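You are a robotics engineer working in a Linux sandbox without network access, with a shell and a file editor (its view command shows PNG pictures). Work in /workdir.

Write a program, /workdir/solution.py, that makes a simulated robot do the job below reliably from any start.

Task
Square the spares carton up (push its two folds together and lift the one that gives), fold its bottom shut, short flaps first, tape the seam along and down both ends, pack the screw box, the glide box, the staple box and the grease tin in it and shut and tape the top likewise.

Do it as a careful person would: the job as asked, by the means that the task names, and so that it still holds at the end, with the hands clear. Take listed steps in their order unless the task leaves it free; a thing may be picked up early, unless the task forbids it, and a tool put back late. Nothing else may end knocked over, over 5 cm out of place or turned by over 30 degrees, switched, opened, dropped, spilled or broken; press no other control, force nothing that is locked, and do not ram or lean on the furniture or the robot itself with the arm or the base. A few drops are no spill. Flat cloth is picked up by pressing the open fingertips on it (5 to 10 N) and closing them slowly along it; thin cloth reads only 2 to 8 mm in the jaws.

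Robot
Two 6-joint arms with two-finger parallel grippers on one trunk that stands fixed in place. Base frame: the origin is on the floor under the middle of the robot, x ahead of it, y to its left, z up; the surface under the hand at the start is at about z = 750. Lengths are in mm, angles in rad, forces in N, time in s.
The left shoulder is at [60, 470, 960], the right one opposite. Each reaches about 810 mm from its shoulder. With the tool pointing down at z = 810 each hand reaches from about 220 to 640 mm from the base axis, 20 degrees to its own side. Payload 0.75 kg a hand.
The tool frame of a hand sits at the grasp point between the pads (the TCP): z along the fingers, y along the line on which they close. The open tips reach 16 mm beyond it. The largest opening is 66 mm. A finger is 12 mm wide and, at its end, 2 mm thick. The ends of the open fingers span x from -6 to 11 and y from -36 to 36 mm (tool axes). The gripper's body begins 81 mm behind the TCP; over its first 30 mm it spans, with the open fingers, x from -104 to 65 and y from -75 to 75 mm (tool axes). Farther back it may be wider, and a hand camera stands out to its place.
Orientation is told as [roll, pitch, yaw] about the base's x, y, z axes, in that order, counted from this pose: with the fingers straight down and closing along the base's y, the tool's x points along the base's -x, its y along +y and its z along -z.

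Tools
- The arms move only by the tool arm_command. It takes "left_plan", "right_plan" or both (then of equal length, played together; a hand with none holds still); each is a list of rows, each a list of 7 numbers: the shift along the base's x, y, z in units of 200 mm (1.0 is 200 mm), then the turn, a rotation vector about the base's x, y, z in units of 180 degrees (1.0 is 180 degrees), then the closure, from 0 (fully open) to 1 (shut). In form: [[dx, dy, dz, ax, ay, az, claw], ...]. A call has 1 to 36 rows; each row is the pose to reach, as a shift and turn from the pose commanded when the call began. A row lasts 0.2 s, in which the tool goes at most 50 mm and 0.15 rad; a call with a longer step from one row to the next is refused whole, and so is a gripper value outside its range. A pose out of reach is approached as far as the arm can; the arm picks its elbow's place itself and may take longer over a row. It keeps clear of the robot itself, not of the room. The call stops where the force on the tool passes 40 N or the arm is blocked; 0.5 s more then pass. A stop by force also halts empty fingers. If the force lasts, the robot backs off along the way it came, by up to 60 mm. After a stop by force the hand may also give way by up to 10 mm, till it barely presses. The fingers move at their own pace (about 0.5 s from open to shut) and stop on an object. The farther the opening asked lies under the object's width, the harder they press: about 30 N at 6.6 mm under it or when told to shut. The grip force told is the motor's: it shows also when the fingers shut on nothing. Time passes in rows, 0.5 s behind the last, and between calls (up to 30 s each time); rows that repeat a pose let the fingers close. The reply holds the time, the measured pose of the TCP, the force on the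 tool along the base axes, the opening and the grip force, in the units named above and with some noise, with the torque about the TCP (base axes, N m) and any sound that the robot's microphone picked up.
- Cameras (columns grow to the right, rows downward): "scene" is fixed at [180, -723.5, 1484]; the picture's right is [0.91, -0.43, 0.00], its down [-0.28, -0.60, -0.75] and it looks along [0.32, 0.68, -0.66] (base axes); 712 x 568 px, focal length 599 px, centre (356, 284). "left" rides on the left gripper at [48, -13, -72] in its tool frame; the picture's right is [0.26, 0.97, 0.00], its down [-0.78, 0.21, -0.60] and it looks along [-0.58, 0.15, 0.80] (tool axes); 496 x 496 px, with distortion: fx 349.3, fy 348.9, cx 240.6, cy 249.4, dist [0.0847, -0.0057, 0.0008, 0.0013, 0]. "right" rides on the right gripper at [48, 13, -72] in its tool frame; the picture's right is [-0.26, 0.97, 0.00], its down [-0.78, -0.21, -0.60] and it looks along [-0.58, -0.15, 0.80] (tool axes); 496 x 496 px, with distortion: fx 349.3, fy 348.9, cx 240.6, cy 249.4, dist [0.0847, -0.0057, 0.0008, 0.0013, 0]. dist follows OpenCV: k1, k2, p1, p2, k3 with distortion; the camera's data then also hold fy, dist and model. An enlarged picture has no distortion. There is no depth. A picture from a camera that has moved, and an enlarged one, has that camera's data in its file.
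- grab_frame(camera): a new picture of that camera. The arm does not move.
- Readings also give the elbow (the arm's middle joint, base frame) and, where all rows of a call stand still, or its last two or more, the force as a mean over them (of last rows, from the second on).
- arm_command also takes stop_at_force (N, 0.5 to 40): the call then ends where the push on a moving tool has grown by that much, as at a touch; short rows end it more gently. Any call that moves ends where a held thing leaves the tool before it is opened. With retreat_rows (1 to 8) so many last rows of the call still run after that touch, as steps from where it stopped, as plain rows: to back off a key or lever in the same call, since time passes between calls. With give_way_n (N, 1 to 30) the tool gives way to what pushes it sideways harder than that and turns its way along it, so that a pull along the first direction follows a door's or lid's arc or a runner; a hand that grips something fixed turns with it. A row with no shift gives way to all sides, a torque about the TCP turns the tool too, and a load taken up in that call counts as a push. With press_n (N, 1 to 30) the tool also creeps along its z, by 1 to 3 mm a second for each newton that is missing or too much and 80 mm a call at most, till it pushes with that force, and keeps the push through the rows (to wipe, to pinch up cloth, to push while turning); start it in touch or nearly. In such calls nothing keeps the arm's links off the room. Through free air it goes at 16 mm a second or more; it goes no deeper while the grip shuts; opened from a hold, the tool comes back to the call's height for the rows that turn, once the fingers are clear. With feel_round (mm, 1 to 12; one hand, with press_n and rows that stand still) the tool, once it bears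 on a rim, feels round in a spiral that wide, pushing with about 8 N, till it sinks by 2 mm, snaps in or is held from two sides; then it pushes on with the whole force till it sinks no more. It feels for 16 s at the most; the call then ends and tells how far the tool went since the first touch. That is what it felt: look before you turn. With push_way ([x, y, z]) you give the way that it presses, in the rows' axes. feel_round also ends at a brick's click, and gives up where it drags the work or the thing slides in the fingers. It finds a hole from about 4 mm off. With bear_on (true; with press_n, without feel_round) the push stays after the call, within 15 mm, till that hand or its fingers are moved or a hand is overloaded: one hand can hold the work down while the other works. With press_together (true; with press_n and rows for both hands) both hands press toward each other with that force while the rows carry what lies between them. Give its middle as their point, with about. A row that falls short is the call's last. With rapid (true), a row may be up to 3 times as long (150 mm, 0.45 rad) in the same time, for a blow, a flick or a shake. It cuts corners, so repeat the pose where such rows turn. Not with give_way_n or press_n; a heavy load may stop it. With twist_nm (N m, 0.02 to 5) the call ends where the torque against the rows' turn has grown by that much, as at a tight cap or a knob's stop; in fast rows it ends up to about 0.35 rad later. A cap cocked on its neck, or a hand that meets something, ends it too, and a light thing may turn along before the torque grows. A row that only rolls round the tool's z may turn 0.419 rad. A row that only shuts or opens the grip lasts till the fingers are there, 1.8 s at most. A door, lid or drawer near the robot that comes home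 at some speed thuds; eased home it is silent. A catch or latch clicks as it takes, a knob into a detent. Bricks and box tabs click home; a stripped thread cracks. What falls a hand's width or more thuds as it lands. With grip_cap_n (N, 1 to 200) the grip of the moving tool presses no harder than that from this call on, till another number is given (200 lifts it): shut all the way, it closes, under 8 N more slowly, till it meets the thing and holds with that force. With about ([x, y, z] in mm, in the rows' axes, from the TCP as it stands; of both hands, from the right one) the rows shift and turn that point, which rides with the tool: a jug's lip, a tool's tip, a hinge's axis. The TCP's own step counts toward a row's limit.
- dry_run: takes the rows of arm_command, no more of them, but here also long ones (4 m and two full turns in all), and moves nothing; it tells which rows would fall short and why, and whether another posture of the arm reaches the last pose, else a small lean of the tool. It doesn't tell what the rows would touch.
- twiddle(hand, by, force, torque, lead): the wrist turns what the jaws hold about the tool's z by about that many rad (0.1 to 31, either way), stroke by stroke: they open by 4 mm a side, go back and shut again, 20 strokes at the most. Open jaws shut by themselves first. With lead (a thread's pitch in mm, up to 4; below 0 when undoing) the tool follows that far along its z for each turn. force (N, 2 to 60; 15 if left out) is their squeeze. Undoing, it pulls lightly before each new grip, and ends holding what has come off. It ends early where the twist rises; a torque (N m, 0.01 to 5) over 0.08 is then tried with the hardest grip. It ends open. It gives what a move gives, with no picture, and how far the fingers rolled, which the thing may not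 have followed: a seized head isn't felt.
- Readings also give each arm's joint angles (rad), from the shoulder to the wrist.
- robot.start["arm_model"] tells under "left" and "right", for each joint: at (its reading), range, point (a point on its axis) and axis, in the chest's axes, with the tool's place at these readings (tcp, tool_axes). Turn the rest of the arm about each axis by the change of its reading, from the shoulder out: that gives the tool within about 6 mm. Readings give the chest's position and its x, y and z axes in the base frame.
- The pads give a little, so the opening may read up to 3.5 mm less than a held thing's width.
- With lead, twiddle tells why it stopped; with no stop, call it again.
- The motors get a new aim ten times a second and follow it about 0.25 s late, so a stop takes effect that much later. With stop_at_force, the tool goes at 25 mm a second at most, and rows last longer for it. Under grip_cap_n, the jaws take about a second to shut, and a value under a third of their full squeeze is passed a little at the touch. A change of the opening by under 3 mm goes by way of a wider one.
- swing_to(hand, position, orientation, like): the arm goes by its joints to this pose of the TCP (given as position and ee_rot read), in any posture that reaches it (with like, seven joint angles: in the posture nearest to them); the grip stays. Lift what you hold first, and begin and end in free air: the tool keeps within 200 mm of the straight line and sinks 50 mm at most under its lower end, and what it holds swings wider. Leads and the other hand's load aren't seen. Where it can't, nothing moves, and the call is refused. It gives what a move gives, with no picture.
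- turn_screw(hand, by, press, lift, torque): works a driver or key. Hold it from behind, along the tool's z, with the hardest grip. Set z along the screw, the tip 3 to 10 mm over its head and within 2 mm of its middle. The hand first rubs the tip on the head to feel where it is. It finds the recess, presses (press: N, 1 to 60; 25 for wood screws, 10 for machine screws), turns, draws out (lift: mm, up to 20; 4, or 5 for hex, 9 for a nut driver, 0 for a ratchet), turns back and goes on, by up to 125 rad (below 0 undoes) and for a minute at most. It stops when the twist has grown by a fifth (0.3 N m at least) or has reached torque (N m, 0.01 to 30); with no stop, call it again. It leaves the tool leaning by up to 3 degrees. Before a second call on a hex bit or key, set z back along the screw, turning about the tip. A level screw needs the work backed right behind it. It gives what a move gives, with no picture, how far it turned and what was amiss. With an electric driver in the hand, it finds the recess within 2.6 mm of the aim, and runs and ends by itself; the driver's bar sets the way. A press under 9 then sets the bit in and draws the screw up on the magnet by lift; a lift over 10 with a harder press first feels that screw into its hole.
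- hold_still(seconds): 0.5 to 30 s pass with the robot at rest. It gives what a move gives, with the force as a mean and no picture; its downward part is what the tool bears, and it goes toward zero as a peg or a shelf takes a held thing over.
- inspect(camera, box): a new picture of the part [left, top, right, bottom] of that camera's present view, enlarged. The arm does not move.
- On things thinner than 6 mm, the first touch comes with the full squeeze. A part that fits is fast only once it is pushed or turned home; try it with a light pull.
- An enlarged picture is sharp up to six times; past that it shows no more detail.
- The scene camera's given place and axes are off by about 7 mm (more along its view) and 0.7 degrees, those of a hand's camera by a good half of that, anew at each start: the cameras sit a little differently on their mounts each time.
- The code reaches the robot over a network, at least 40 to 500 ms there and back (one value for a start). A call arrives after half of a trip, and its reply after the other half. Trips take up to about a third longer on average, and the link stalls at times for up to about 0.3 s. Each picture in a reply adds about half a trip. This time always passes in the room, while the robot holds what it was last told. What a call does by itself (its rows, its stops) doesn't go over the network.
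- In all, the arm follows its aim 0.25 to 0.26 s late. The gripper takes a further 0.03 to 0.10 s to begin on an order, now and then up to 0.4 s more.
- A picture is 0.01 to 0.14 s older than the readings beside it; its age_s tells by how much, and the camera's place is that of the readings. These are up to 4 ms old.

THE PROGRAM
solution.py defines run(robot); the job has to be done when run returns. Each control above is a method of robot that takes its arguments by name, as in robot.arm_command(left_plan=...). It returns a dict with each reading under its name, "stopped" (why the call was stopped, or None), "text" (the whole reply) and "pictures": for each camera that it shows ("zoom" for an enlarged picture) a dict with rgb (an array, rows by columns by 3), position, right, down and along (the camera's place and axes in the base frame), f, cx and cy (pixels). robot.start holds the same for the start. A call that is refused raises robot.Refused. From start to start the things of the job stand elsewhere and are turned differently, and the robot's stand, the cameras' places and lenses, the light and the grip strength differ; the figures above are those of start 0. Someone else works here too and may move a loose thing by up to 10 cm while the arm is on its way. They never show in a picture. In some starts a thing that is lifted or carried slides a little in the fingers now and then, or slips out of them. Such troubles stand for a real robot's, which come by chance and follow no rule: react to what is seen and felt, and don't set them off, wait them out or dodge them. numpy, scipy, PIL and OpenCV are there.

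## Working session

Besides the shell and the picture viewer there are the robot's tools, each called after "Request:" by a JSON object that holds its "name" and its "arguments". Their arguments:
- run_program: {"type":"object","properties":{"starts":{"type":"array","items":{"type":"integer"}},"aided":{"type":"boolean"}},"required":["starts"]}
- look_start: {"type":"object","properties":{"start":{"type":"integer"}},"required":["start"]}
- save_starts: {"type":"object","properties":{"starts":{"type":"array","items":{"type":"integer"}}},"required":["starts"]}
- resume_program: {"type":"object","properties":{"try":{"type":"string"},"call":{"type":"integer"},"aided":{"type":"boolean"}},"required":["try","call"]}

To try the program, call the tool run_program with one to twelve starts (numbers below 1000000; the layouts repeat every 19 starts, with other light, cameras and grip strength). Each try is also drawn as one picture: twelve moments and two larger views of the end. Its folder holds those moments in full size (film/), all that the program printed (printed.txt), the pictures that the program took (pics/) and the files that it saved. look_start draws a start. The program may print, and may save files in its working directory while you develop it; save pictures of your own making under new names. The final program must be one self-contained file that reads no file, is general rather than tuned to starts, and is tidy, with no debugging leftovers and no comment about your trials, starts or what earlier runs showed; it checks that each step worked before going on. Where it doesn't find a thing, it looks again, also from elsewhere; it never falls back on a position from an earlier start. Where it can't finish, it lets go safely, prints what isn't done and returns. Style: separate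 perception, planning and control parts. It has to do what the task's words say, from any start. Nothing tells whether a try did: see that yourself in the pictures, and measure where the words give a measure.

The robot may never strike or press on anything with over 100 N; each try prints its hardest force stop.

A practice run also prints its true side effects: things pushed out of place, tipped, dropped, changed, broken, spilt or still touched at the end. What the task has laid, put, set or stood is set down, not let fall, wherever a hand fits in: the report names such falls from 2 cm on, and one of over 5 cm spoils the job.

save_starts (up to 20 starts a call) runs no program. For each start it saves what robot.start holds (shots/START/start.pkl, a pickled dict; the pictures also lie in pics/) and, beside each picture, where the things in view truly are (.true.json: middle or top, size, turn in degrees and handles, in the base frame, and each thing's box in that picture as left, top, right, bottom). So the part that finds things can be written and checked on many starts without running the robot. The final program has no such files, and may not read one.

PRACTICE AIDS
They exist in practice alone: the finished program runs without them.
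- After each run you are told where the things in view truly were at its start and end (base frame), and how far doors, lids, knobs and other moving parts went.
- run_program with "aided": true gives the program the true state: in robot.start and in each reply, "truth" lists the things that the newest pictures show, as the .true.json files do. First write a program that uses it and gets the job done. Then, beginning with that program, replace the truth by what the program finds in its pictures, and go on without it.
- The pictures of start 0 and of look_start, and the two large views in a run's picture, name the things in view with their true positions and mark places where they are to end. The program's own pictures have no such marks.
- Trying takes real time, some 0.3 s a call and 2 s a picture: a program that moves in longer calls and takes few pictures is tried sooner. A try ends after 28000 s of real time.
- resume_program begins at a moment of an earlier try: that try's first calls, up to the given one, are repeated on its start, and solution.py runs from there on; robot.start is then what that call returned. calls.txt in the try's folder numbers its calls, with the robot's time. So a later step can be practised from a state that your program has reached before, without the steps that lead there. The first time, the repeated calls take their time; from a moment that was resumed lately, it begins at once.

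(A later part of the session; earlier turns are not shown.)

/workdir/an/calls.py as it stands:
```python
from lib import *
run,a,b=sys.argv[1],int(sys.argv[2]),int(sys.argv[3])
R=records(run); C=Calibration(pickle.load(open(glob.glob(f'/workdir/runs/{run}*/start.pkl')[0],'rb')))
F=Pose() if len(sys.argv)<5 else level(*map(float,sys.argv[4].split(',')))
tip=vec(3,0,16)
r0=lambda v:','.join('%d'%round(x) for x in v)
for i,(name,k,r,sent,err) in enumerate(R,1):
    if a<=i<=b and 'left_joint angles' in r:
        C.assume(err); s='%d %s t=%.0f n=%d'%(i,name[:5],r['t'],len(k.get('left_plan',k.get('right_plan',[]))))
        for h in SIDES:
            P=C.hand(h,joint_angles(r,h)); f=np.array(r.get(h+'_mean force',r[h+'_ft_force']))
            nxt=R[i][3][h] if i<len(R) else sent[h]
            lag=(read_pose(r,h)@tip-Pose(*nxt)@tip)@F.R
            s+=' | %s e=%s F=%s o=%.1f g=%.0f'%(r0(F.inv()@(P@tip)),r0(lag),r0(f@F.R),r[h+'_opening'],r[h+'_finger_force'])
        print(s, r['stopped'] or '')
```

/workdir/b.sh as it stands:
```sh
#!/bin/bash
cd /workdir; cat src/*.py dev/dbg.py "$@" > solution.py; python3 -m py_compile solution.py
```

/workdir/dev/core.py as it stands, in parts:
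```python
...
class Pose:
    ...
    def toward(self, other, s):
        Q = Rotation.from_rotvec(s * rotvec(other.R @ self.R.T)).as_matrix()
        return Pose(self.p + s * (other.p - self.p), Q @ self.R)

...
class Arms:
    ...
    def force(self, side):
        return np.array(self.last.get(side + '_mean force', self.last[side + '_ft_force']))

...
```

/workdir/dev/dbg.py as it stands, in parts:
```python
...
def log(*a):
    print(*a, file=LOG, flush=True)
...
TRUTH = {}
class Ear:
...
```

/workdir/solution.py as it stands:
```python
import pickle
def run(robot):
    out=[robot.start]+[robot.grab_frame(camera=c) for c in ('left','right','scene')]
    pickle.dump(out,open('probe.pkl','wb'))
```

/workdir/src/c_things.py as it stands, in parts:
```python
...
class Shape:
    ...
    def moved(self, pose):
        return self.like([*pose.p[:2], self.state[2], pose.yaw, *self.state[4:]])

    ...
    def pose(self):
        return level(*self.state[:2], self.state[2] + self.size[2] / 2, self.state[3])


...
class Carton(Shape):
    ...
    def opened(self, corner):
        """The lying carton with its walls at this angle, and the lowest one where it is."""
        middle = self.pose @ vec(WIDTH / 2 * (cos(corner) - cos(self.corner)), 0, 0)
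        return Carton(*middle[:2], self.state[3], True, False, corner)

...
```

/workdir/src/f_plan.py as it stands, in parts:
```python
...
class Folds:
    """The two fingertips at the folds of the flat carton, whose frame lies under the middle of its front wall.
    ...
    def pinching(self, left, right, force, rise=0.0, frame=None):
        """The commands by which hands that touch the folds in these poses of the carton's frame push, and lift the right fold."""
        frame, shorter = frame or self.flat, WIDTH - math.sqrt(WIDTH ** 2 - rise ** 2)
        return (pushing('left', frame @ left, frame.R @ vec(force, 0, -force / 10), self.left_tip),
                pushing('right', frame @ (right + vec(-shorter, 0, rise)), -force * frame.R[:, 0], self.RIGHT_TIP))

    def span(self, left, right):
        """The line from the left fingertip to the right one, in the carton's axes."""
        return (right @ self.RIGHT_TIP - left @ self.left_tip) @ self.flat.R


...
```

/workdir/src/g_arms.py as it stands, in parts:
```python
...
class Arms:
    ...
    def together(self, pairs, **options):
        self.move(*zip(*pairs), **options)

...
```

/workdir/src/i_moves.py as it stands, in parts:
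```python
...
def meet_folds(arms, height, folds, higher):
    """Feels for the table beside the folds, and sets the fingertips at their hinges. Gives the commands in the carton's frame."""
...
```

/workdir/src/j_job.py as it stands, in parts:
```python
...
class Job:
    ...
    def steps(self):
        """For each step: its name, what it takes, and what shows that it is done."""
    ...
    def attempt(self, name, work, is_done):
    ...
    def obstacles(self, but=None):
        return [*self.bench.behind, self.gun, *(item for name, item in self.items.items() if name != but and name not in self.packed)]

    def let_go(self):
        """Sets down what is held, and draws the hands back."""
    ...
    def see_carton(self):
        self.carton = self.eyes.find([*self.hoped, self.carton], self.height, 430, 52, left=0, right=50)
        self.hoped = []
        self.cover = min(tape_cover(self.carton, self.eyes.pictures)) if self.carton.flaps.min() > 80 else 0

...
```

Request:
{"name": "resume_program", "arguments": {"try": "102_start142", "call": 50, "aided": true}}

```text
start 142: the program ran to its end; ended at 103 s after 3 calls; force stops 0; side effects: carton is still touched; carton right is still touched; carton left is still touched; picture: runs/104_start142/film.png
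truly, at the start (base frame, mm): spares carton middle [329.0, 0.0, 752.0], turned -90.0 degrees; screw box middle [355.0, 338.0, 771.0], turned 88.0 degrees; spares carton inside top [287.0, 0.0, 828.0], turned -90.0 degrees; glide box middle [254.0, 434.0, 781.0], turned 88.0 degrees; staple box middle [356.0, 430.0, 768.0], turned 88.0 degrees; grease tin middle [251.0, 342.0, 774.0], turned 88.0 degrees; spares carton left wall middle [330.0, 35.0, 758.0], turned to 2.0 degrees (shut 90.0, open 0.0); spares carton left top flap middle [412.0, 35.0, 758.0], turned to 0.0 degrees (shut 90.0, open 0.0); spares carton front top flap middle [416.0, 0.0, 752.0], turned to 0.0 degrees (shut 90.0, open 0.0); spares carton left bottom flap middle [247.0, 35.0, 758.0], turned to 0.0 degrees (shut 90.0, open 0.0); spares carton front bottom flap middle [243.0, 0.0, 752.0], turned to 0.0 degrees (shut 90.0, open 0.0); spares carton back wall middle [329.0, -150.0, 761.0], turned to 178.0 degrees (shut 90.0, open 0.0); spares carton back top flap middle [416.0, -150.0, 761.0], turned to 0.0 degrees (shut 90.0, open 0.0); spares carton back bottom flap middle [243.0, -150.0, 761.0], turned to 0.0 degrees (shut 90.0, open 0.0); picking tray middle [304.0, 386.0, 757.0], turned 88.0 degrees; carton leaflet middle [670.0, -110.0, 963.0], turned -90.0 degrees
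truly, at the end (base frame, mm): spares carton middle [321.0, 2.0, 770.0], turned -89.0 degrees; screw box middle [355.0, 338.0, 771.0], turned 88.0 degrees; spares carton inside top [279.0, 15.0, 846.0], turned -89.0 degrees; glide box middle [254.0, 434.0, 781.0], turned 88.0 degrees; staple box middle [356.0, 430.0, 768.0], turned 88.0 degrees; grease tin middle [251.0, 342.0, 774.0], turned 88.0 degrees; spares carton right wall middle [323.0, -180.0, 805.0], turned to 2.0 degrees (shut 90.0, open 0.0); spares carton left wall middle [321.0, 38.0, 771.0], turned to 2.0 degrees (shut 90.0, open 0.0); spares carton back wall middle [322.0, -144.0, 805.0], turned to 178.0 degrees (shut 90.0, open 0.0); spares carton right top flap middle [405.0, -179.0, 805.0], turned to -0.0 degrees (shut 90.0, open 0.0); spares carton right bottom flap middle [240.0, -181.0, 805.0], turned to -0.0 degrees (shut 90.0, open 0.0); spares carton left top flap middle [403.0, 38.0, 771.0], turned to 0.0 degrees (shut 90.0, open 0.0); spares carton left bottom flap middle [238.0, 37.0, 771.0], turned to 0.0 degrees (shut 90.0, open 0.0); spares carton back top flap middle [409.0, -143.0, 805.0], turned to 0.0 degrees (shut 90.0, open 0.0); spares carton back bottom flap middle [236.0, -145.0, 805.0], turned to 0.0 degrees (shut 90.0, open 0.0); spares carton front top flap middle [407.0, 3.0, 770.0], turned to 0.0 degrees (shut 90.0, open 0.0)
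truly, parts that move: spares carton left wall turns from 90 (shut) to 0 (open) degrees: 2 at the start, 2 to 2.1 on the way, 2 at the end; spares carton left top flap turns from 90 (shut) to 0 (open) degrees: 0 at the start, 0 to 0 on the way, 0 at the end; spares carton front top flap turns from 90 (shut) to 0 (open) degrees: 0 at the start, 0 to 0 on the way, 0 at the end; spares carton left bottom flap turns from 90 (shut) to 0 (open) degrees: 0 at the start, 0 to 0 on the way, 0 at the end; spares carton front bottom flap turns from 90 (shut) to 0 (open) degrees: 0 at the start, 0 to 0 on the way, 0 at the end; spares carton back wall turns from 90 (shut) to 0 (open) degrees: 178 at the start, 177.9 to 178 on the way, 178 at the end; spares carton back top flap turns from 90 (shut) to 0 (open) degrees: 0 at the start, 0 to 0 on the way, 0 at the end; spares carton back bottom flap turns from 90 (shut) to 0 (open) degrees: 0 at the start, 0 to 0 on the way, 0 at the end
```

Request:
{"name": "resume_program", "arguments": {"try": "102_start142", "call": 75, "aided": true}}

```text
start 142: the program ran to its end; ended at 151 s after 3 calls; force stops 0; side effects: carton right is still touched; carton left is still touched; picture: runs/105_start142/film.png
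truly, at the start (base frame, mm): spares carton middle [329.0, 0.0, 752.0], turned -90.0 degrees; screw box middle [355.0, 338.0, 771.0], turned 88.0 degrees; spares carton inside top [287.0, 0.0, 828.0], turned -90.0 degrees; glide box middle [254.0, 434.0, 781.0], turned 88.0 degrees; staple box middle [356.0, 430.0, 768.0], turned 88.0 degrees; grease tin middle [251.0, 342.0, 774.0], turned 88.0 degrees; spares carton left wall middle [330.0, 35.0, 758.0], turned to 2.0 degrees (shut 90.0, open 0.0); spares carton left top flap middle [412.0, 35.0, 758.0], turned to 0.0 degrees (shut 90.0, open 0.0); spares carton front top flap middle [416.0, 0.0, 752.0], turned to 0.0 degrees (shut 90.0, open 0.0); spares carton left bottom flap middle [247.0, 35.0, 758.0], turned to 0.0 degrees (shut 90.0, open 0.0); spares carton front bottom flap middle [243.0, 0.0, 752.0], turned to 0.0 degrees (shut 90.0, open 0.0); spares carton back wall middle [329.0, -150.0, 761.0], turned to 178.0 degrees (shut 90.0, open 0.0); spares carton back top flap middle [416.0, -150.0, 761.0], turned to 0.0 degrees (shut 90.0, open 0.0); spares carton back bottom flap middle [243.0, -150.0, 761.0], turned to 0.0 degrees (shut 90.0, open 0.0); picking tray middle [304.0, 386.0, 757.0], turned 88.0 degrees; carton leaflet middle [670.0, -110.0, 963.0], turned -90.0 degrees
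truly, at the end (base frame, mm): spares carton middle [321.0, 2.0, 770.0], turned -89.0 degrees; screw box middle [355.0, 338.0, 771.0], turned 88.0 degrees; spares carton inside top [279.0, 14.0, 845.0], turned -89.0 degrees; glide box middle [254.0, 434.0, 781.0], turned 88.0 degrees; staple box middle [356.0, 430.0, 768.0], turned 88.0 degrees; grease tin middle [251.0, 342.0, 774.0], turned 88.0 degrees; spares carton right wall middle [323.0, -180.0, 803.0], turned to 2.0 degrees (shut 90.0, open 0.0); spares carton left wall middle [321.0, 38.0, 770.0], turned to 2.0 degrees (shut 90.0, open 0.0); spares carton back wall middle [322.0, -144.0, 803.0], turned to 178.0 degrees (shut 90.0, open 0.0); spares carton right top flap middle [405.0, -179.0, 803.0], turned to -0.0 degrees (shut 90.0, open 0.0); spares carton right bottom flap middle [240.0, -181.0, 803.0], turned to -0.0 degrees (shut 90.0, open 0.0); spares carton left top flap middle [403.0, 39.0, 770.0], turned to 0.0 degrees (shut 90.0, open 0.0); spares carton left bottom flap middle [238.0, 37.0, 770.0], turned to 0.0 degrees (shut 90.0, open 0.0); spares carton back top flap middle [409.0, -143.0, 803.0], turned to 0.0 degrees (shut 90.0, open 0.0); spares carton back bottom flap middle [236.0, -145.0, 803.0], turned to 0.0 degrees (shut 90.0, open 0.0); spares carton front top flap middle [407.0, 3.0, 770.0], turned to 0.1 degrees (shut 90.0, open 0.0)
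truly, parts that move: spares carton left wall turns from 90 (shut) to 0 (open) degrees: 2 at the start, 2 to 4.6 on the way, 2 at the end; spares carton left top flap turns from 90 (shut) to 0 (open) degrees: 0 at the start, 0 to 0 on the way, 0 at the end; spares carton front top flap turns from 90 (shut) to 0 (open) degrees: 0 at the start, 0 to 0.1 on the way, 0.1 at the end; spares carton left bottom flap turns from 90 (shut) to 0 (open) degrees: 0 at the start, 0 to 0 on the way, 0 at the end; spares carton front bottom flap turns from 90 (shut) to 0 (open) degrees: 0 at the start, 0 to 0 on the way, 0 at the end; spares carton back wall turns from 90 (shut) to 0 (open) degrees: 178 at the start, 175.4 to 178 on the way, 178 at the end; spares carton back top flap turns from 90 (shut) to 0 (open) degrees: 0 at the start, 0 to 0 on the way, 0 at the end; spares carton back bottom flap turns from 90 (shut) to 0 (open) degrees: 0 at the start, 0 to 0 on the way, 0 at the end
```

```bash
cd /workdir && cat old/src_102/*.py > solution.py; ls runs/*/rec.pkl | wc -l; ls runs/*/rec.pkl | tail -50 | tr '\n' ' '; cat lib.py | head -60; ./py an/calls.py 103_start142 36 51 332,1,750,-90; grep -n "def pushing" -B2 -A16 src/*.py
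```

```text
70
runs/062_start3/rec.pkl runs/063_start3/rec.pkl runs/064_start3/rec.pkl runs/065_start3/rec.pkl runs/066_start3/rec.pkl runs/067_start3/rec.pkl runs/068_start3/rec.pkl runs/069_start3/rec.pkl runs/070_start20/rec.pkl runs/070_start21/rec.pkl runs/070_start23/rec.pkl runs/070_start24/rec.pkl runs/070_start27/rec.pkl runs/070_start28/rec.pkl runs/070_start29/rec.pkl runs/070_start31/rec.pkl runs/070_start33/rec.pkl runs/070_start34/rec.pkl runs/071_start3/rec.pkl runs/071_start6/rec.pkl runs/072_start3/rec.pkl runs/072_start6/rec.pkl runs/073_start3/rec.pkl runs/076_start0/rec.pkl runs/076_start15/rec.pkl runs/076_start2/rec.pkl runs/077_start0/rec.pkl runs/077_start13/rec.pkl runs/077_start15/rec.pkl runs/077_start2/rec.pkl runs/078_start0/rec.pkl runs/078_start18/rec.pkl runs/078_start9/rec.pkl runs/080_start1/rec.pkl runs/080_start18/rec.pkl runs/080_start7/rec.pkl runs/081_start7/rec.pkl runs/082_start49/rec.pkl runs/083_start49/rec.pkl runs/084_start49/rec.pkl runs/085_start52/rec.pkl runs/090_start94/rec.pkl runs/090_start95/rec.pkl runs/090_start96/rec.pkl runs/096_start105/rec.pkl runs/098_start105/rec.pkl runs/099_start105/rec.pkl runs/103_start134/rec.pkl runs/103_start138/rec.pkl runs/103_start142/rec.pkl import os; os.environ['OMP_NUM_THREADS']=os.environ['OPENBLAS_NUM_THREADS']='1'
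import glob,pickle,json,time,sys
for f in sorted(glob.glob('/workdir/src/*.py')): exec(compile(open(f).read(),f,'exec'))
np.set_printoptions(precision=2,suppress=True,linewidth=200)
def trace(side, ways, show=True, n=8, flipped=False):
    q0=None; worst=9; fast=0
    for i,(a,b) in enumerate(zip(ways[:1]+ways[:-1],ways)):
        for s in np.linspace(0,1,n+1)[1:]:
            P=a.toward(b,s); q=posture(side,P,flipped)
            if q0 is not None: fast=max(fast,np.abs(q-q0).max())
            q0=q; worst=min(worst,leeway(side,P,flipped))
        if show: print(i,P.p.round(),round(stretch(side,P)),q)
    return round(worst,2),round(fast,2)
def grid(ims,cols,h=None,out='/workdir/view/a.png'):
    h=h or ims[0].shape[0]; ims=[cv2.resize(i,(int(i.shape[1]*h/i.shape[0]),h),interpolation=cv2.INTER_AREA if i.shape[0]>h else cv2.INTER_CUBIC) for i in ims]
    rows=[np.hstack(ims[i:i+cols]) for i in range(0,len(ims),cols)]; W=max(r.shape[1] for r in rows)
    cv2.imwrite(out,np.vstack([np.pad(r,((0,0),(0,W-r.shape[1]),(0,0))) for r in rows])[:,:,::-1])
def records(run):
    out=[]; fh=open(glob.glob(f'/workdir/runs/{run}*/rec.pkl')[0],'rb')
    while True:
        try: out.append(pickle.load(fh))
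        except EOFError: return out
def pictures(run):
    out=[]; R=records(run); C=Calibration(pickle.load(open(glob.glob(f'/workdir/runs/{run}*/start.pkl')[0],'rb'))); C.assume(R[-1][4] if len(R[-1][4])==34 else np.c_[R[-1][4][:24].reshape(2,12),np.zeros((2,5))].ravel()/C.SPREAD)
    last=None
    for i,(name,k,r,sent,err) in enumerate(R):
        if 'left_joint angles' in r: last=r
        for n,p in r.get('pictures',{}).items():
            side=k['camera']
            if side not in SIDES or last is None: continue
            q=posture(side,camera_pose(p)@C.mount[side].inv(),joint_angles(last,side)[4]<0)
            P=Picture({**p,'rgb':cv2.imdecode(p['rgb'],1)},side,q,last[side+'_opening']); P.reply=r; P.cal=C; P.call=i; P.last=last
            P.truth={t['name'].replace('spares carton ', ''): t for t in r.get('truth', [])}; out.append(P)
    try: C._balance(out[:16])
    except Exception: pass
    C.cast={s:np.nan_to_num(c,nan=1) for s,c in C.cast.items()}
    for P in out: C.place(P)
    return out
def draw(shape,pic,k=1):
    im=cv2.resize(pic.rgb,None,fx=k,fy=k,interpolation=cv2.INTER_CUBIC); im[cv2.resize(pic.clear,None,fx=k,fy=k)<.5]//=2; im[cv2.resize(pic.clear,None,fx=k,fy=k)<.5,2]+=40
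    for sh in shape if isinstance(shape,list) else [shape]:
        if sh is None: continue
        parts=sh.parts(); o=Outline(parts,pic)
        if len(o.rows)==0: continue
        g,pl=o.edges(parts,3)
        for p,gg,w in zip(pic.project(o.points(parts)),g,pl): cv2.circle(im,tuple(np.round(((p+.5)*k-.5)*4).astype(int)),5,(0,255,0) if w>.5 and abs(gg)<2.2 else (255,0,255),-1,shift=2)
    return im
def survey_of(run):
    A=pictures(run); C=A[0].cal; f=f'/workdir/an/e_{run}.pkl'
    if os.path.exists(f): C.assume(pickle.load(open(f,'rb')))
    T={}
    for p in A: C.place(p); T.update(p.truth)
    return A,T
def true_item(T,n):
    t=T[n]; return Item(n,*t['centre'][:2],t['foot_top_z'][0],t['yaw']+90*(t['size'][1]>t['size'][0]))
def crop(im,c,r):
    c=np.nan_to_num(c)
    x,y=int(np.clip(c[0]-r,0,im.shape[1]-2*r)),int(np.clip(c[1]-r,0,im.shape[0]-2*r)); return im[y:y+2*r,x:x+2*r]
36 arm_c t=83 n=5 | -129,0,4 e=-2,-2,-3 F=0,0,4 o=0.0 g=23 | 243,-2,18 e=0,-2,-2 F=0,0,4 o=65.7 g=0 
37 arm_c t=84 n=2 | -129,-1,2 e=-2,-2,-2 F=0,1,4 o=0.0 g=22 | 243,-3,15 e=1,-2,-1 F=0,0,4 o=65.7 g=0 
38 arm_c t=85 n=2 | -129,-1,1 e=-2,-2,0 F=-3,-1,11 o=0.0 g=23 | 243,-2,14 e=1,-2,1 F=1,-1,11 o=65.6 g=0 
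39 arm_c t=86 n=2 | -129,-1,1 e=-2,-2,3 F=-9,-7,19 o=0.0 g=23 | 243,-1,14 e=1,-1,3 F=7,-7,23 o=65.6 g=0 
40 arm_c t=88 n=3 | -128,-1,7 e=-5,-5,-15 F=4,3,-8 o=0.0 g=22 | 243,-2,30 e=4,-8,-12 F=1,-1,-8 o=65.7 g=0 
41 arm_c t=89 n=3 | -123,0,1 e=-7,-5,-4 F=-8,-7,8 o=0.0 g=22 | 238,-2,20 e=5,-5,-4 F=3,-4,4 o=65.7 g=0 
42 arm_c t=89 n=1 | -121,0,1 e=-8,-5,-5 F=-6,-6,5 o=0.0 g=23 | 236,-2,21 e=6,-8,-9 F=1,-2,-4 o=65.7 g=0 
43 arm_c t=90 n=1 | -119,1,2 e=-8,-5,-9 F=-3,-3,1 o=0.0 g=23 | 234,1,24 e=6,-8,-11 F=-1,2,-6 o=65.7 g=0 
44 arm_c t=91 n=1 | -119,3,2 e=-6,-3,-14 F=7,7,-7 o=0.0 g=22 | 235,0,23 e=2,-2,-5 F=-2,6,-1 o=65.7 g=0 
45 arm_c t=92 n=1 | -119,1,3 e=-5,-2,-13 F=7,7,-8 o=0.0 g=22 | 235,-2,22 e=2,-3,-2 F=2,-4,3 o=65.7 g=0 
46 arm_c t=93 n=3 | -114,1,2 e=-6,-2,-5 F=-7,-6,3 o=0.0 g=22 | 229,-2,21 e=5,-6,-4 F=4,-6,3 o=65.7 g=0 
47 arm_c t=95 n=6 | -113,1,2 e=-22,6,-13 F=-14,-2,3 o=0.0 g=23 | 229,0,22 e=18,1,-10 F=12,-2,3 o=65.7 g=0 
48 arm_c t=96 n=5 | -113,-10,3 e=-15,12,-5 F=-6,5,9 o=0.0 g=22 | 229,-13,22 e=13,6,-3 F=9,2,4 o=65.7 g=0 
49 arm_c t=98 n=5 | -113,-10,3 e=-29,14,-13 F=-22,-4,5 o=0.0 g=22 | 229,-13,22 e=25,6,-10 F=20,-5,2 o=65.8 g=0 
50 arm_c t=101 n=12 | -112,-11,4 e=-29,14,-13 F=-21,-3,3 o=0.0 g=22 | 213,-11,88 e=26,6,-14 F=18,-1,0 o=65.7 g=0 
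51 arm_c t=105 n=15 | -112,-14,2 e=-7,3,-6 F=-3,2,2 o=0.0 g=22 | 107,-10,155 e=13,6,-4 F=14,-6,4 o=65.7 g=1 
src/a_geometry.py-174-
src/a_geometry.py-175-
src/a_geometry.py:176:def pushing(side, pose, force, spot=(0, 0, 0)):
src/a_geometry.py-177-    """The command under which the soft arm, held at this pose, pushes with this force at this spot of the tool."""
src/a_geometry.py-178-    q = posture(side, pose)
src/a_geometry.py-179-    at = forward(side, q) @ spot
src/a_geometry.py-180-    torque = vec(*((forward(side, q + 1e-4 * e) @ spot - at) @ force / 0.1 for e in np.eye(6)))
src/a_geometry.py-181-    q = q + torque / STIFFNESS
src/a_geometry.py-182-    return forward(side, np.r_[q[0], min(q[1], JOINT_RANGE[1, 1]), max(q[2], 0.3), q[3:]])
src/a_geometry.py-183-
src/a_geometry.py-184-
```

```bash
cd /workdir && cat > dev/sweep.py <<'E'
SNAP=False
def main(job):
    job.attempt(*job.steps()[0]); arms=job.arms
    rng=np.random.default_rng(int(abs(job.carton.pose.p[1])*100))
    todo=[(h,p) for h in (-2.4,-1.2,0,1.2,2.4) for p in (12,16,20)]
    for k in rng.permutation(len(todo)):
        h,push=todo[k]
        try:
            folds=Folds(job.carton,job.bench.free_x,job.obstacles())
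            left,right=meet_folds(arms,STAND_TOP+40,folds,h)
            job.hoped=[job.carton.opened(90).moved(folds.goal).opened(2)]
            arms.together([folds.pinching(left, right, f) for f in np.linspace(0, 9, 5)], step=8, hold=1)
            arms.together([folds.pinching(left, right, 9, 0, folds.flat.toward(folds.goal, share) + rise * Z) for share, rise in ((0.1, 2), (0.4, 3), (0.7, 3), (1, 2), (1, 0))], step=7)
            folds.flat=folds.goal
            arms.together([folds.pinching(left, right, f) for f in np.linspace(9,push,4)[1:]], step=8, hold=2)
            flat=folds.span(arms.pose('left'),arms.pose('right')); F=[force(arms,s)@folds.along for s in SIDES]
            zl=(arms.pose('left')@folds.left_tip)[2]-TABLE-folds.floor['left']; zr=(arms.pose('right')@folds.RIGHT_TIP)[2]-TABLE-folds.floor['right']
            arms.together([folds.pinching(left, right, push, rise) for rise in (3, 6, 9, 12, 16, 22, 30, 38)], step=9, hold=1)
            TRUTH.pop('left wall',None); TRUTH.pop('right wall',None); TRUTH.pop('back wall',None); last=Ear.last; Ear.E.grab_frame(camera='right'); Ear.last=last
            ang=[TRUTH[n]['now'] if n!='back wall' else 180-TRUTH[n]['now'] for n in ('left wall','right wall','back wall') if n in TRUTH]
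            log('RES h %.1f push %d zl %.1f zr %.1f span %.1f F %.0f %.0f floor %.1f %.1f ang %.1f'%(h,push,zl,zr,flat[0],*F,*folds.floor.values(),ang[0] if ang else -1))
            arms.together([folds.pinching(left, right, push, rise) for rise in (20, 8)], step=9)
            arms.together([folds.pinching(left, right, f) for f in (push / 2, 0)] + [(folds.flat @ (left + vec(-15, 0, 5)), folds.flat @ (right + vec(15, 0, 5)))], step=9)
        except job.troubles as e: log('RES h %.1f push %d TROUBLE'%(h,push),str(e)[:80])
        job.let_go(); job.see_carton()
E
./b.sh dev/spy.py dev/sweep.py
```

```text
(no output)
```

Request:
{"name": "run_program", "arguments": {"starts": [142,81,96,13,15,123], "aided": true}}

```text
start 142: the program ran to its end; ended at 747 s after 418 calls; force stops 0; side effects: none; picture: runs/106_start142/film.png
truly, at the start (base frame, mm): spares carton middle [329.0, 0.0, 752.0], turned -90.0 degrees; screw box middle [355.0, 338.0, 771.0], turned 88.0 degrees; spares carton inside top [287.0, 0.0, 828.0], turned -90.0 degrees; glide box middle [254.0, 434.0, 781.0], turned 88.0 degrees; staple box middle [356.0, 430.0, 768.0], turned 88.0 degrees; grease tin middle [251.0, 342.0, 774.0], turned 88.0 degrees; spares carton left wall middle [330.0, 35.0, 758.0], turned to 2.0 degrees (shut 90.0, open 0.0); spares carton left top flap middle [412.0, 35.0, 758.0], turned to 0.0 degrees (shut 90.0, open 0.0); spares carton front top flap middle [416.0, 0.0, 752.0], turned to 0.0 degrees (shut 90.0, open 0.0); spares carton left bottom flap middle [247.0, 35.0, 758.0], turned to 0.0 degrees (shut 90.0, open 0.0); spares carton front bottom flap middle [243.0, 0.0, 752.0], turned to 0.0 degrees (shut 90.0, open 0.0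); spares carton back wall middle [329.0, -150.0, 761.0], turned to 178.0 degrees (shut 90.0, open 0.0); spares carton back top flap middle [416.0, -150.0, 761.0], turned to 0.0 degrees (shut 90.0, open 0.0); spares carton back bottom flap middle [243.0, -150.0, 761.0], turned to 0.0 degrees (shut 90.0, open 0.0); picking tray middle [304.0, 386.0, 757.0], turned 88.0 degrees; carton leaflet middle [670.0, -110.0, 963.0], turned -90.0 degrees
truly, at the end (base frame, mm): spares carton middle [318.0, 22.0, 752.0], turned -90.0 degrees; screw box middle [355.0, 338.0, 771.0], turned 88.0 degrees; spares carton inside top [275.0, 22.0, 828.0], turned -90.0 degrees; glide box middle [254.0, 434.0, 781.0], turned 88.0 degrees; staple box middle [356.0, 430.0, 768.0], turned 88.0 degrees; grease tin middle [251.0, 342.0, 774.0], turned 88.0 degrees; spares carton back top flap middle [404.0, -128.0, 761.0], turned to 0.0 degrees (shut 90.0, open 0.0); spares carton left bottom flap middle [235.0, 57.0, 758.0], turned to 0.0 degrees (shut 90.0, open 0.0); spares carton back wall middle [317.0, -128.0, 761.0], turned to 178.0 degrees (shut 90.0, open 0.0); spares carton left wall middle [318.0, 57.0, 758.0], turned to 2.0 degrees (shut 90.0, open 0.0); spares carton front bottom flap middle [231.0, 22.0, 752.0], turned to 0.0 degrees (shut 90.0, open 0.0); red tape gun middle [359.0, -430.0, 779.0], turned 0.0 degrees; spares carton right bottom flap middle [235.0, -163.0, 754.0], turned to -0.0 degrees (shut 90.0, open 0.0); spares carton back bottom flap middle [231.0, -128.0, 761.0], turned to 0.0 degrees (shut 90.0, open 0.0); carton leaflet middle [670.0, -110.0, 963.0], turned -90.0 degrees; spares carton left top flap middle [400.0, 57.0, 758.0], turned to 0.0 degrees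 (shut 90.0, open 0.0)
truly, parts that move: spares carton left wall turns from 90 (shut) to 0 (open) degrees: 2 at the start, 2 to 17.6 on the way, 2 at the end; spares carton left top flap turns from 90 (shut) to 0 (open) degrees: 0 at the start, 0 to 0 on the way, 0 at the end; spares carton front top flap turns from 90 (shut) to 0 (open) degrees: 0 at the start, 0 to 0.1 on the way, 0.1 at the end; spares carton left bottom flap turns from 90 (shut) to 0 (open) degrees: 0 at the start, 0 to 0 on the way, 0 at the end; spares carton front bottom flap turns from 90 (shut) to 0 (open) degrees: 0 at the start, 0 to 0.1 on the way, 0 at the end; spares carton back wall turns from 90 (shut) to 0 (open) degrees: 178 at the start, 162.5 to 178 on the way, 178 at the end; spares carton back top flap turns from 90 (shut) to 0 (open) degrees: 0 at the start, 0 to 0 on the way, 0 at the end; spares carton back bottom flap turns from 90 (shut) to 0 (open) degrees: 0 at the start, 0 to 0 on the way, 0 at the end

start 81: the program ran to its end; ended at 795 s after 432 calls; force stops 0; side effects: none; picture: runs/106_start81/film.png
truly, at the start (base frame, mm): screw box middle [484.0, 350.0, 771.0], turned -180.0 degrees; spares carton inside top [403.0, -64.0, 828.0], turned -93.0 degrees; glide box middle [393.0, 246.0, 781.0], turned -180.0 degrees; staple box middle [392.0, 348.0, 768.0], turned -180.0 degrees; grease tin middle [485.0, 246.0, 774.0], turned -180.0 degrees; picking tray middle [439.0, 298.0, 757.0], turned -180.0 degrees; spares carton left bottom flap middle [364.0, -26.0, 758.0], turned to 0.0 degrees (shut 90.0, open 0.0); spares carton front bottom flap middle [359.0, -61.0, 752.0], turned to 0.0 degrees (shut 90.0, open 0.0);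 spares carton back bottom flap middle [351.0, -211.0, 761.0], turned to 0.0 degrees (shut 90.0, open 0.0); spares carton left wall middle [447.0, -31.0, 758.0], turned to 2.0 degrees (shut 90.0, open 0.0); spares carton right bottom flap middle [353.0, -246.0, 754.0], turned to -0.0 degrees (shut 90.0, open 0.0); spares carton back wall middle [437.0, -215.0, 761.0], turned to 178.0 degrees (shut 90.0, open 0.0); spares carton right wall middle [435.0, -251.0, 754.0], turned to 2.0 degrees (shut 90.0, open 0.0); spares carton left top flap middle [529.0, -35.0, 758.0], turned to 0.0 degrees (shut 90.0, open 0.0); spares carton front top flap middle [531.0, -70.0, 752.0], turned to 0.0 degrees (shut 90.0, open 0.0); cross-head screwdriver middle [666.0, 250.0, 764.0], turned -95.0 degrees
truly, at the end (base frame, mm): spares carton middle [404.0, -32.0, 752.0], turned -91.0 degrees; screw box middle [484.0, 350.0, 771.0], turned -180.0 degrees; spares carton inside top [362.0, -32.0, 828.0], turned -91.0 degrees; glide box middle [393.0, 246.0, 781.0], turned -180.0 degrees; staple box middle [392.0, 348.0, 768.0], turned -180.0 degrees; grease tin middle [485.0, 246.0, 774.0], turned -180.0 degrees; spares carton left bottom flap middle [322.0, 4.0, 759.0], turned to 0.0 degrees (shut 90.0, open 0.0); spares carton right wall middle [401.0, -218.0, 755.0], turned to 2.5 degrees (shut 90.0, open 0.0); spares carton right top flap middle [483.0, -219.0, 755.0], turned to -0.0 degrees (shut 90.0, open 0.0); spares carton front bottom flap middle [317.0, -31.0, 752.0], turned to 0.0 degrees (shut 90.0, open 0.0); spares carton back wall middle [401.0, -182.0, 762.0], turned to 177.5 degrees (shut 90.0, open 0.0); spares carton left wall middle [404.0, 3.0, 759.0], turned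 to 2.5 degrees (shut 90.0, open 0.0); spares carton back top flap middle [488.0, -183.0, 762.0], turned to 0.0 degrees (shut 90.0, open 0.0); red tape gun middle [459.0, -480.0, 779.0], turned 0.0 degrees; spares carton right bottom flap middle [319.0, -216.0, 755.0], turned to -0.0 degrees (shut 90.0, open 0.0); spares carton back bottom flap middle [315.0, -181.0, 762.0], turned to 0.0 degrees (shut 90.0, open 0.0)
truly, parts that move: spares carton left bottom flap turns from 90 (shut) to 0 (open) degrees: 0 at the start, 0 to 0 on the way, 0 at the end; spares carton front bottom flap turns from 90 (shut) to 0 (open) degrees: 0 at the start, 0 to 0 on the way, 0 at the end; spares carton back bottom flap turns from 90 (shut) to 0 (open) degrees: 0 at the start, 0 to 0 on the way, 0 at the end; spares carton left wall turns from 90 (shut) to 0 (open) degrees: 2 at the start, 2 to 18.6 on the way, 2.5 at the end; spares carton right bottom flap turns from 90 (shut) to 0 (open) degrees: -0 at the start, -0 to -0 on the way, -0 at the end; spares carton back wall turns from 90 (shut) to 0 (open) degrees: 178 at the start, 161.4 to 178 on the way, 177.5 at the end; spares carton right wall turns from 90 (shut) to 0 (open) degrees: 2 at the start, 2 to 18.6 on the way, 2.5 at the end; spares carton left top flap turns from 90 (shut) to 0 (open) degrees: 0 at the start, 0 to 0 on the way, 0 at the end

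start 96: the program ran to its end; ended at 803 s after 435 calls; force stops 1, the hardest at 40 N; side effects: none; picture: runs/106_start96/film.png
truly, at the start (base frame, mm): spares carton middle [429.0, -150.0, 752.0], turned -90.0 degrees; screw box middle [361.0, 214.0, 771.0], turned -26.0 degrees; spares carton inside top [387.0, -150.0, 828.0], turned -90.0 degrees; glide box middle [489.0, 268.0, 781.0], turned -26.0 degrees; staple box middle [445.0, 176.0, 768.0], turned -26.0 degrees; grease tin middle [406.0, 308.0, 774.0], turned -26.0 degrees; picking tray middle [425.0, 241.0, 757.0], turned -26.0 degrees; spares carton front bottom flap middle [343.0, -150.0, 752.0], turned to 0.0 degrees (shut 90.0, open 0.0); spares carton left bottom flap middle [347.0, -115.0, 758.0], turned to 0.0 degrees (shut 90.0, open 0.0); spares carton left wall middle [429.0, -115.0, 758.0], turned to 2.0 degrees (shut 90.0, open 0.0); spares carton back bottom flap middle [343.0, -300.0, 761.0], turned to 0.0 degrees (shut 90.0, open 0.0); spares carton back wall middle [429.0, -300.0, 761.0], turned to 178.0 degrees (shut 90.0, open 0.0); spares carton left top flap middle [512.0, -115.0, 758.0], turned to 0.0 degrees (shut 90.0, open 0.0); spares carton front top flap middle [516.0, -150.0, 752.0], turned to 0.0 degrees (shut 90.0, open 0.0); spares carton back top flap middle [516.0, -300.0, 761.0], turned to 0.0 degrees (shut 90.0, open 0.0); cross-head screwdriver middle [666.0, 150.0, 764.0], turned -95.0 degrees
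truly, at the end (base frame, mm): spares carton middle [387.0, -157.0, 752.0], turned -90.0 degrees; screw box middle [361.0, 214.0, 771.0], turned -26.0 degrees; spares carton inside top [345.0, -157.0, 828.0], turned -90.0 degrees; glide box middle [489.0, 268.0, 781.0], turned -26.0 degrees; staple box middle [445.0, 176.0, 768.0], turned -26.0 degrees; grease tin middle [406.0, 308.0, 774.0], turned -26.0 degrees; spares carton left bottom flap middle [305.0, -122.0, 759.0], turned to -0.3 degrees (shut 90.0, open 0.0); spares carton right wall middle [386.0, -343.0, 755.0], turned to 2.3 degrees (shut 90.0, open 0.0); spares carton left wall middle [387.0, -122.0, 759.0], turned to 2.3 degrees (shut 90.0, open 0.0); spares carton back wall middle [386.0, -307.0, 762.0], turned to 177.7 degrees (shut 90.0, open 0.0); spares carton front bottom flap middle [301.0, -157.0, 752.0], turned to 0.7 degrees (shut 90.0, open 0.0); spares carton right top flap middle [469.0, -343.0, 755.0], turned to 0.4 degrees (shut 90.0, open 0.0); spares carton back bottom flap middle [300.0, -307.0, 762.0], turned to 0.1 degrees (shut 90.0, open 0.0); spares carton back top flap middle [473.0, -308.0, 762.0], turned to -0.1 degrees (shut 90.0, open 0.0); red tape gun middle [459.0, -580.0, 779.0], turned 0.0 degrees; spares carton left top flap middle [470.0, -123.0, 759.0], turned to -0.4 degrees (shut 90.0, open 0.0)
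truly, parts that move: spares carton front bottom flap turns from 90 (shut) to 0 (open) degrees: 0 at the start, 0 to 0.7 on the way, 0.7 at the end; spares carton left bottom flap turns from 90 (shut) to 0 (open) degrees: 0 at the start, -0.3 to 0 on the way, -0.3 at the end; spares carton left wall turns from 90 (shut) to 0 (open) degrees: 2 at the start, 2 to 19.5 on the way, 2.3 at the end; spares carton back bottom flap turns from 90 (shut) to 0 (open) degrees: 0 at the start, 0 to 0.1 on the way, 0.1 at the end; spares carton back wall turns from 90 (shut) to 0 (open) degrees: 178 at the start, 160.5 to 178 on the way, 177.7 at the end; spares carton left top flap turns from 90 (shut) to 0 (open) degrees: 0 at the start, -0.4 to 0 on the way, -0.4 at the end; spares carton front top flap turns from 90 (shut) to 0 (open) degrees: 0 at the start, 0 to 0.6 on the way, 0.6 at the end; spares carton back top flap turns from 90 (shut) to 0 (open) degrees: 0 at the start, -0.1 to 0 on the way, -0.1 at the end

start 13: the program ran to its end; ended at 869 s after 427 calls; force stops 0; side effects: none; picture: runs/106_start13/film.png
truly, at the start (base frame, mm): spares carton middle [434.0, -67.0, 752.0], turned -83.0 degrees; screw box middle [504.0, 346.0, 771.0], turned 114.0 degrees; spares carton inside top [392.0, -72.0, 828.0], turned -83.0 degrees; glide box middle [372.0, 388.0, 781.0], turned 114.0 degrees; staple box middle [465.0, 429.0, 768.0], turned 114.0 degrees; grease tin middle [409.0, 304.0, 774.0], turned 114.0 degrees; spares carton left bottom flap middle [348.0, -43.0, 758.0], turned to 0.0 degrees (shut 90.0, open 0.0); spares carton front bottom flap middle [348.0, -78.0, 752.0], turned to 0.0 degrees (shut 90.0, open 0.0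); spares carton left wall middle [429.0, -32.0, 758.0], turned to 2.0 degrees (shut 90.0, open 0.0); spares carton left top flap middle [511.0, -22.0, 758.0], turned to 0.0 degrees (shut 90.0, open 0.0); spares carton front top flap middle [520.0, -56.0, 752.0], turned to 0.0 degrees (shut 90.0, open 0.0); spares carton back bottom flap middle [367.0, -227.0, 761.0], turned to 0.0 degrees (shut 90.0, open 0.0); spares carton back wall middle [453.0, -216.0, 761.0], turned to 178.0 degrees (shut 90.0, open 0.0); spares carton back top flap middle [538.0, -205.0, 761.0], turned to 0.0 degrees (shut 90.0, open 0.0); picking tray middle [438.0, 367.0, 757.0], turned 114.0 degrees; screw middle [636.0, 74.0, 821.0], turned -90.0 degrees
truly, at the end (base frame, mm): spares carton middle [390.0, -58.0, 752.0], turned -90.0 degrees; screw box middle [504.0, 346.0, 771.0], turned 114.0 degrees; spares carton inside top [348.0, -58.0, 828.0], turned -90.0 degrees; glide box middle [372.0, 388.0, 781.0], turned 114.0 degrees; staple box middle [465.0, 429.0, 768.0], turned 114.0 degrees; grease tin middle [409.0, 304.0, 774.0], turned 114.0 degrees; spares carton left bottom flap middle [307.0, -23.0, 758.0], turned to 0.0 degrees (shut 90.0, open 0.0); spares carton left wall middle [390.0, -22.0, 758.0], turned to 2.0 degrees (shut 90.0, open 0.0); spares carton front bottom flap middle [304.0, -58.0, 752.0], turned to 0.0 degrees (shut 90.0, open 0.0); spares carton right top flap middle [473.0, -242.0, 754.0], turned to -0.0 degrees (shut 90.0, open 0.0); red tape gun middle [460.0, -480.0, 779.0], turned 0.0 degrees; spares carton back wall middle [390.0, -207.0, 761.0], turned to 178.0 degrees (shut 90.0, open 0.0); spares carton back top flap middle [477.0, -207.0, 761.0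], turned to 0.0 degrees (shut 90.0, open 0.0); spares carton left top flap middle [472.0, -22.0, 758.0], turned to 0.0 degrees (shut 90.0, open 0.0); spares carton back bottom flap middle [304.0, -208.0, 761.0], turned to 0.0 degrees (shut 90.0, open 0.0); spares carton front top flap middle [476.0, -57.0, 752.0], turned to 0.0 degrees (shut 90.0, open 0.0)
truly, parts that move: spares carton left bottom flap turns from 90 (shut) to 0 (open) degrees: 0 at the start, 0 to 0 on the way, 0 at the end; spares carton front bottom flap turns from 90 (shut) to 0 (open) degrees: 0 at the start, 0 to 0 on the way, 0 at the end; spares carton left wall turns from 90 (shut) to 0 (open) degrees: 2 at the start, 2 to 18.4 on the way, 2 at the end; spares carton left top flap turns from 90 (shut) to 0 (open) degrees: 0 at the start, 0 to 0 on the way, 0 at the end; spares carton front top flap turns from 90 (shut) to 0 (open) degrees: 0 at the start, 0 to 0 on the way, 0 at the end; spares carton back bottom flap turns from 90 (shut) to 0 (open) degrees: 0 at the start, 0 to 0 on the way, 0 at the end; spares carton back wall turns from 90 (shut) to 0 (open) degrees: 178 at the start, 161.6 to 178 on the way, 178 at the end; spares carton back top flap turns from 90 (shut) to 0 (open) degrees: 0 at the start, 0 to 0 on the way, 0 at the end

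start 15: the program ran to its end; ended at 964 s after 431 calls; force stops 0; side effects: none; picture: runs/106_start15/film.png
truly, at the start (base frame, mm): spares carton middle [362.0, -162.0, 752.0], turned -89.0 degrees; screw box middle [354.0, 271.0, 771.0], turned -167.0 degrees; spares carton inside top [320.0, -164.0, 828.0], turned -89.0 degrees; glide box middle [288.0, 149.0, 781.0], turned -167.0 degrees; staple box middle [265.0, 248.0, 768.0], turned -167.0 degrees; grease tin middle [378.0, 170.0, 774.0], turned -167.0 degrees; picking tray middle [321.0, 210.0, 757.0], turned -167.0 degrees; spares carton left wall middle [361.0, -127.0, 758.0], turned to 2.0 degrees (shut 90.0, open 0.0); spares carton back wall middle [366.0, -312.0, 761.0], turned to 178.0 degrees (shut 90.0, open 0.0); spares carton front top flap middle [448.0, -160.0, 752.0], turned to 0.0 degrees (shut 90.0, open 0.0); spares carton left top flap middle [443.0, -125.0, 758.0], turned to 0.0 degrees (shut 90.0, open 0.0); spares carton front bottom flap middle [276.0, -165.0, 752.0], turned to 0.0 degrees (shut 90.0, open 0.0); spares carton left bottom flap middle [278.0, -129.0, 758.0], turned to 0.0 degrees (shut 90.0, open 0.0); spares carton back top flap middle [452.0, -310.0, 761.0], turned to 0.0 degrees (shut 90.0, open 0.0); spares carton back bottom flap middle [279.0, -315.0, 761.0], turned to 0.0 degrees (shut 90.0, open 0.0); spares carton right wall middle [367.0, -348.0, 754.0], turned to 2.0 degrees (shut 90.0, open 0.0)
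truly, at the end (base frame, mm): spares carton middle [315.0, -205.0, 752.0], turned -88.0 degrees; screw box middle [354.0, 271.0, 771.0], turned -167.0 degrees; spares carton inside top [273.0, -207.0, 828.0], turned -88.0 degrees; glide box middle [288.0, 149.0, 781.0], turned -167.0 degrees; staple box middle [265.0, 248.0, 768.0], turned -167.0 degrees; grease tin middle [378.0, 170.0, 774.0], turned -167.0 degrees; spares carton left bottom flap middle [231.0, -172.0, 768.0], turned to 0.0 degrees (shut 90.0, open 0.0); spares carton back wall middle [321.0, -353.0, 781.0], turned to 170.3 degrees (shut 90.0, open 0.0); spares carton right wall middle [323.0, -390.0, 764.0], turned to 9.7 degrees (shut 90.0, open 0.0); red tape gun middle [359.0, -579.0, 779.0], turned 1.0 degrees; spares carton left wall middle [314.0, -169.0, 768.0], turned to 9.7 degrees (shut 90.0, open 0.0); spares carton back bottom flap middle [235.0, -357.0, 781.0], turned to 0.1 degrees (shut 90.0, open 0.0); spares carton right bottom flap middle [241.0, -393.0, 764.0], turned to -0.0 degrees (shut 90.0, open 0.0); spares carton back top flap middle [408.0, -349.0, 781.0], turned to 0.0 degrees (shut 90.0, open 0.0); spares carton right top flap middle [405.0, -386.0, 764.0], turned to -0.0 degrees (shut 90.0, open 0.0); spares carton front bottom flap middle [229.0, -209.0, 752.0], turned to 0.1 degrees (shut 90.0, open 0.0)
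truly, parts that move: spares carton left wall turns from 90 (shut) to 0 (open) degrees: 2 at the start, 2 to 28 on the way, 9.7 at the end; spares carton back wall turns from 90 (shut) to 0 (open) degrees: 178 at the start, 152 to 178 on the way, 170.3 at the end; spares carton front top flap turns from 90 (shut) to 0 (open) degrees: 0 at the start, 0 to 0.2 on the way, 0.2 at the end; spares carton left top flap turns from 90 (shut) to 0 (open) degrees: 0 at the start, 0 to 0 on the way, 0 at the end; spares carton front bottom flap turns from 90 (shut) to 0 (open) degrees: 0 at the start, 0 to 0.2 on the way, 0.1 at the end; spares carton left bottom flap turns from 90 (shut) to 0 (open) degrees: 0 at the start, 0 to 0 on the way, 0 at the end; spares carton back top flap turns from 90 (shut) to 0 (open) degrees: 0 at the start, 0 to 0 on the way, 0 at the end; spares carton back bottom flap turns from 90 (shut) to 0 (open) degrees: 0 at the start, 0 to 0.1 on the way, 0.1 at the end

start 123: the program ran to its end; ended at 807 s after 429 calls; force stops 0; side effects: none; picture: runs/106_start123/film.png
truly, at the start (base frame, mm): spares carton middle [329.0, 0.0, 752.0], turned -90.0 degrees; screw box middle [355.0, 338.0, 771.0], turned 88.0 degrees; spares carton inside top [287.0, 0.0, 828.0], turned -90.0 degrees; glide box middle [253.0, 434.0, 781.0], turned 88.0 degrees; staple box middle [355.0, 430.0, 768.0], turned 88.0 degrees; grease tin middle [251.0, 342.0, 774.0], turned 88.0 degrees; spares carton left bottom flap middle [247.0, 35.0, 758.0], turned to 0.0 degrees (shut 90.0, open 0.0); spares carton left wall middle [329.0, 35.0, 758.0], turned to 2.0 degrees (shut 90.0, open 0.0); spares carton front bottom flap middle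 [243.0, 0.0, 752.0], turned to 0.0 degrees (shut 90.0, open 0.0); spares carton left top flap middle [412.0, 35.0, 758.0], turned to 0.0 degrees (shut 90.0, open 0.0); spares carton front top flap middle [416.0, 0.0, 752.0], turned to 0.0 degrees (shut 90.0, open 0.0); spares carton back bottom flap middle [243.0, -150.0, 761.0], turned to 0.0 degrees (shut 90.0, open 0.0); spares carton back wall middle [330.0, -150.0, 761.0], turned to 178.0 degrees (shut 90.0, open 0.0); picking tray middle [304.0, 386.0, 757.0], turned 88.0 degrees; spares carton back top flap middle [416.0, -150.0, 761.0], turned to 0.0 degrees (shut 90.0, open 0.0); screw middle [536.0, 124.0, 821.0], turned -90.0 degrees
truly, at the end (base frame, mm): spares carton middle [318.0, 19.0, 752.0], turned -90.0 degrees; screw box middle [355.0, 338.0, 771.0], turned 88.0 degrees; spares carton inside top [276.0, 19.0, 828.0], turned -90.0 degrees; glide box middle [253.0, 434.0, 781.0], turned 88.0 degrees; staple box middle [355.0, 430.0, 768.0], turned 88.0 degrees; grease tin middle [251.0, 342.0, 774.0], turned 88.0 degrees; spares carton left bottom flap middle [236.0, 55.0, 758.0], turned to 0.0 degrees (shut 90.0, open 0.0); spares carton right top flap middle [399.0, -167.0, 754.0], turned to -0.0 degrees (shut 90.0, open 0.0); spares carton left wall middle [318.0, 54.0, 758.0], turned to 2.0 degrees (shut 90.0, open 0.0); spares carton front bottom flap middle [232.0, 20.0, 752.0], turned to 0.0 degrees (shut 90.0, open 0.0); spares carton back top flap middle [403.0, -131.0, 761.0], turned to 0.0 degrees (shut 90.0, open 0.0); spares carton right wall middle [317.0, -166.0, 754.0], turned to 2.0 degrees (shut 90.0, open 0.0); spares carton back wall middle [317.0, -131.0, 761.0], turned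 to 178.0 degrees (shut 90.0, open 0.0); red tape gun middle [360.0, -430.0, 779.0], turned 0.0 degrees; spares carton left top flap middle [401.0, 54.0, 758.0], turned to 0.0 degrees (shut 90.0, open 0.0); spares carton right bottom flap middle [234.0, -165.0, 754.0], turned to -0.0 degrees (shut 90.0, open 0.0)
truly, parts that move: spares carton left bottom flap turns from 90 (shut) to 0 (open) degrees: 0 at the start, 0 to 0 on the way, 0 at the end; spares carton left wall turns from 90 (shut) to 0 (open) degrees: 2 at the start, 2 to 17.6 on the way, 2 at the end; spares carton front bottom flap turns from 90 (shut) to 0 (open) degrees: 0 at the start, 0 to 0 on the way, 0 at the end; spares carton left top flap turns from 90 (shut) to 0 (open) degrees: 0 at the start, 0 to 0 on the way, 0 at the end; spares carton front top flap turns from 90 (shut) to 0 (open) degrees: 0 at the start, 0 to 0.1 on the way, 0.1 at the end; spares carton back bottom flap turns from 90 (shut) to 0 (open) degrees: 0 at the start, 0 to 0 on the way, 0 at the end; spares carton back wall turns from 90 (shut) to 0 (open) degrees: 178 at the start, 162.4 to 178 on the way, 178 at the end; spares carton back top flap turns from 90 (shut) to 0 (open) degrees: 0 at the start, 0 to 0 on the way, 0 at the end
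```

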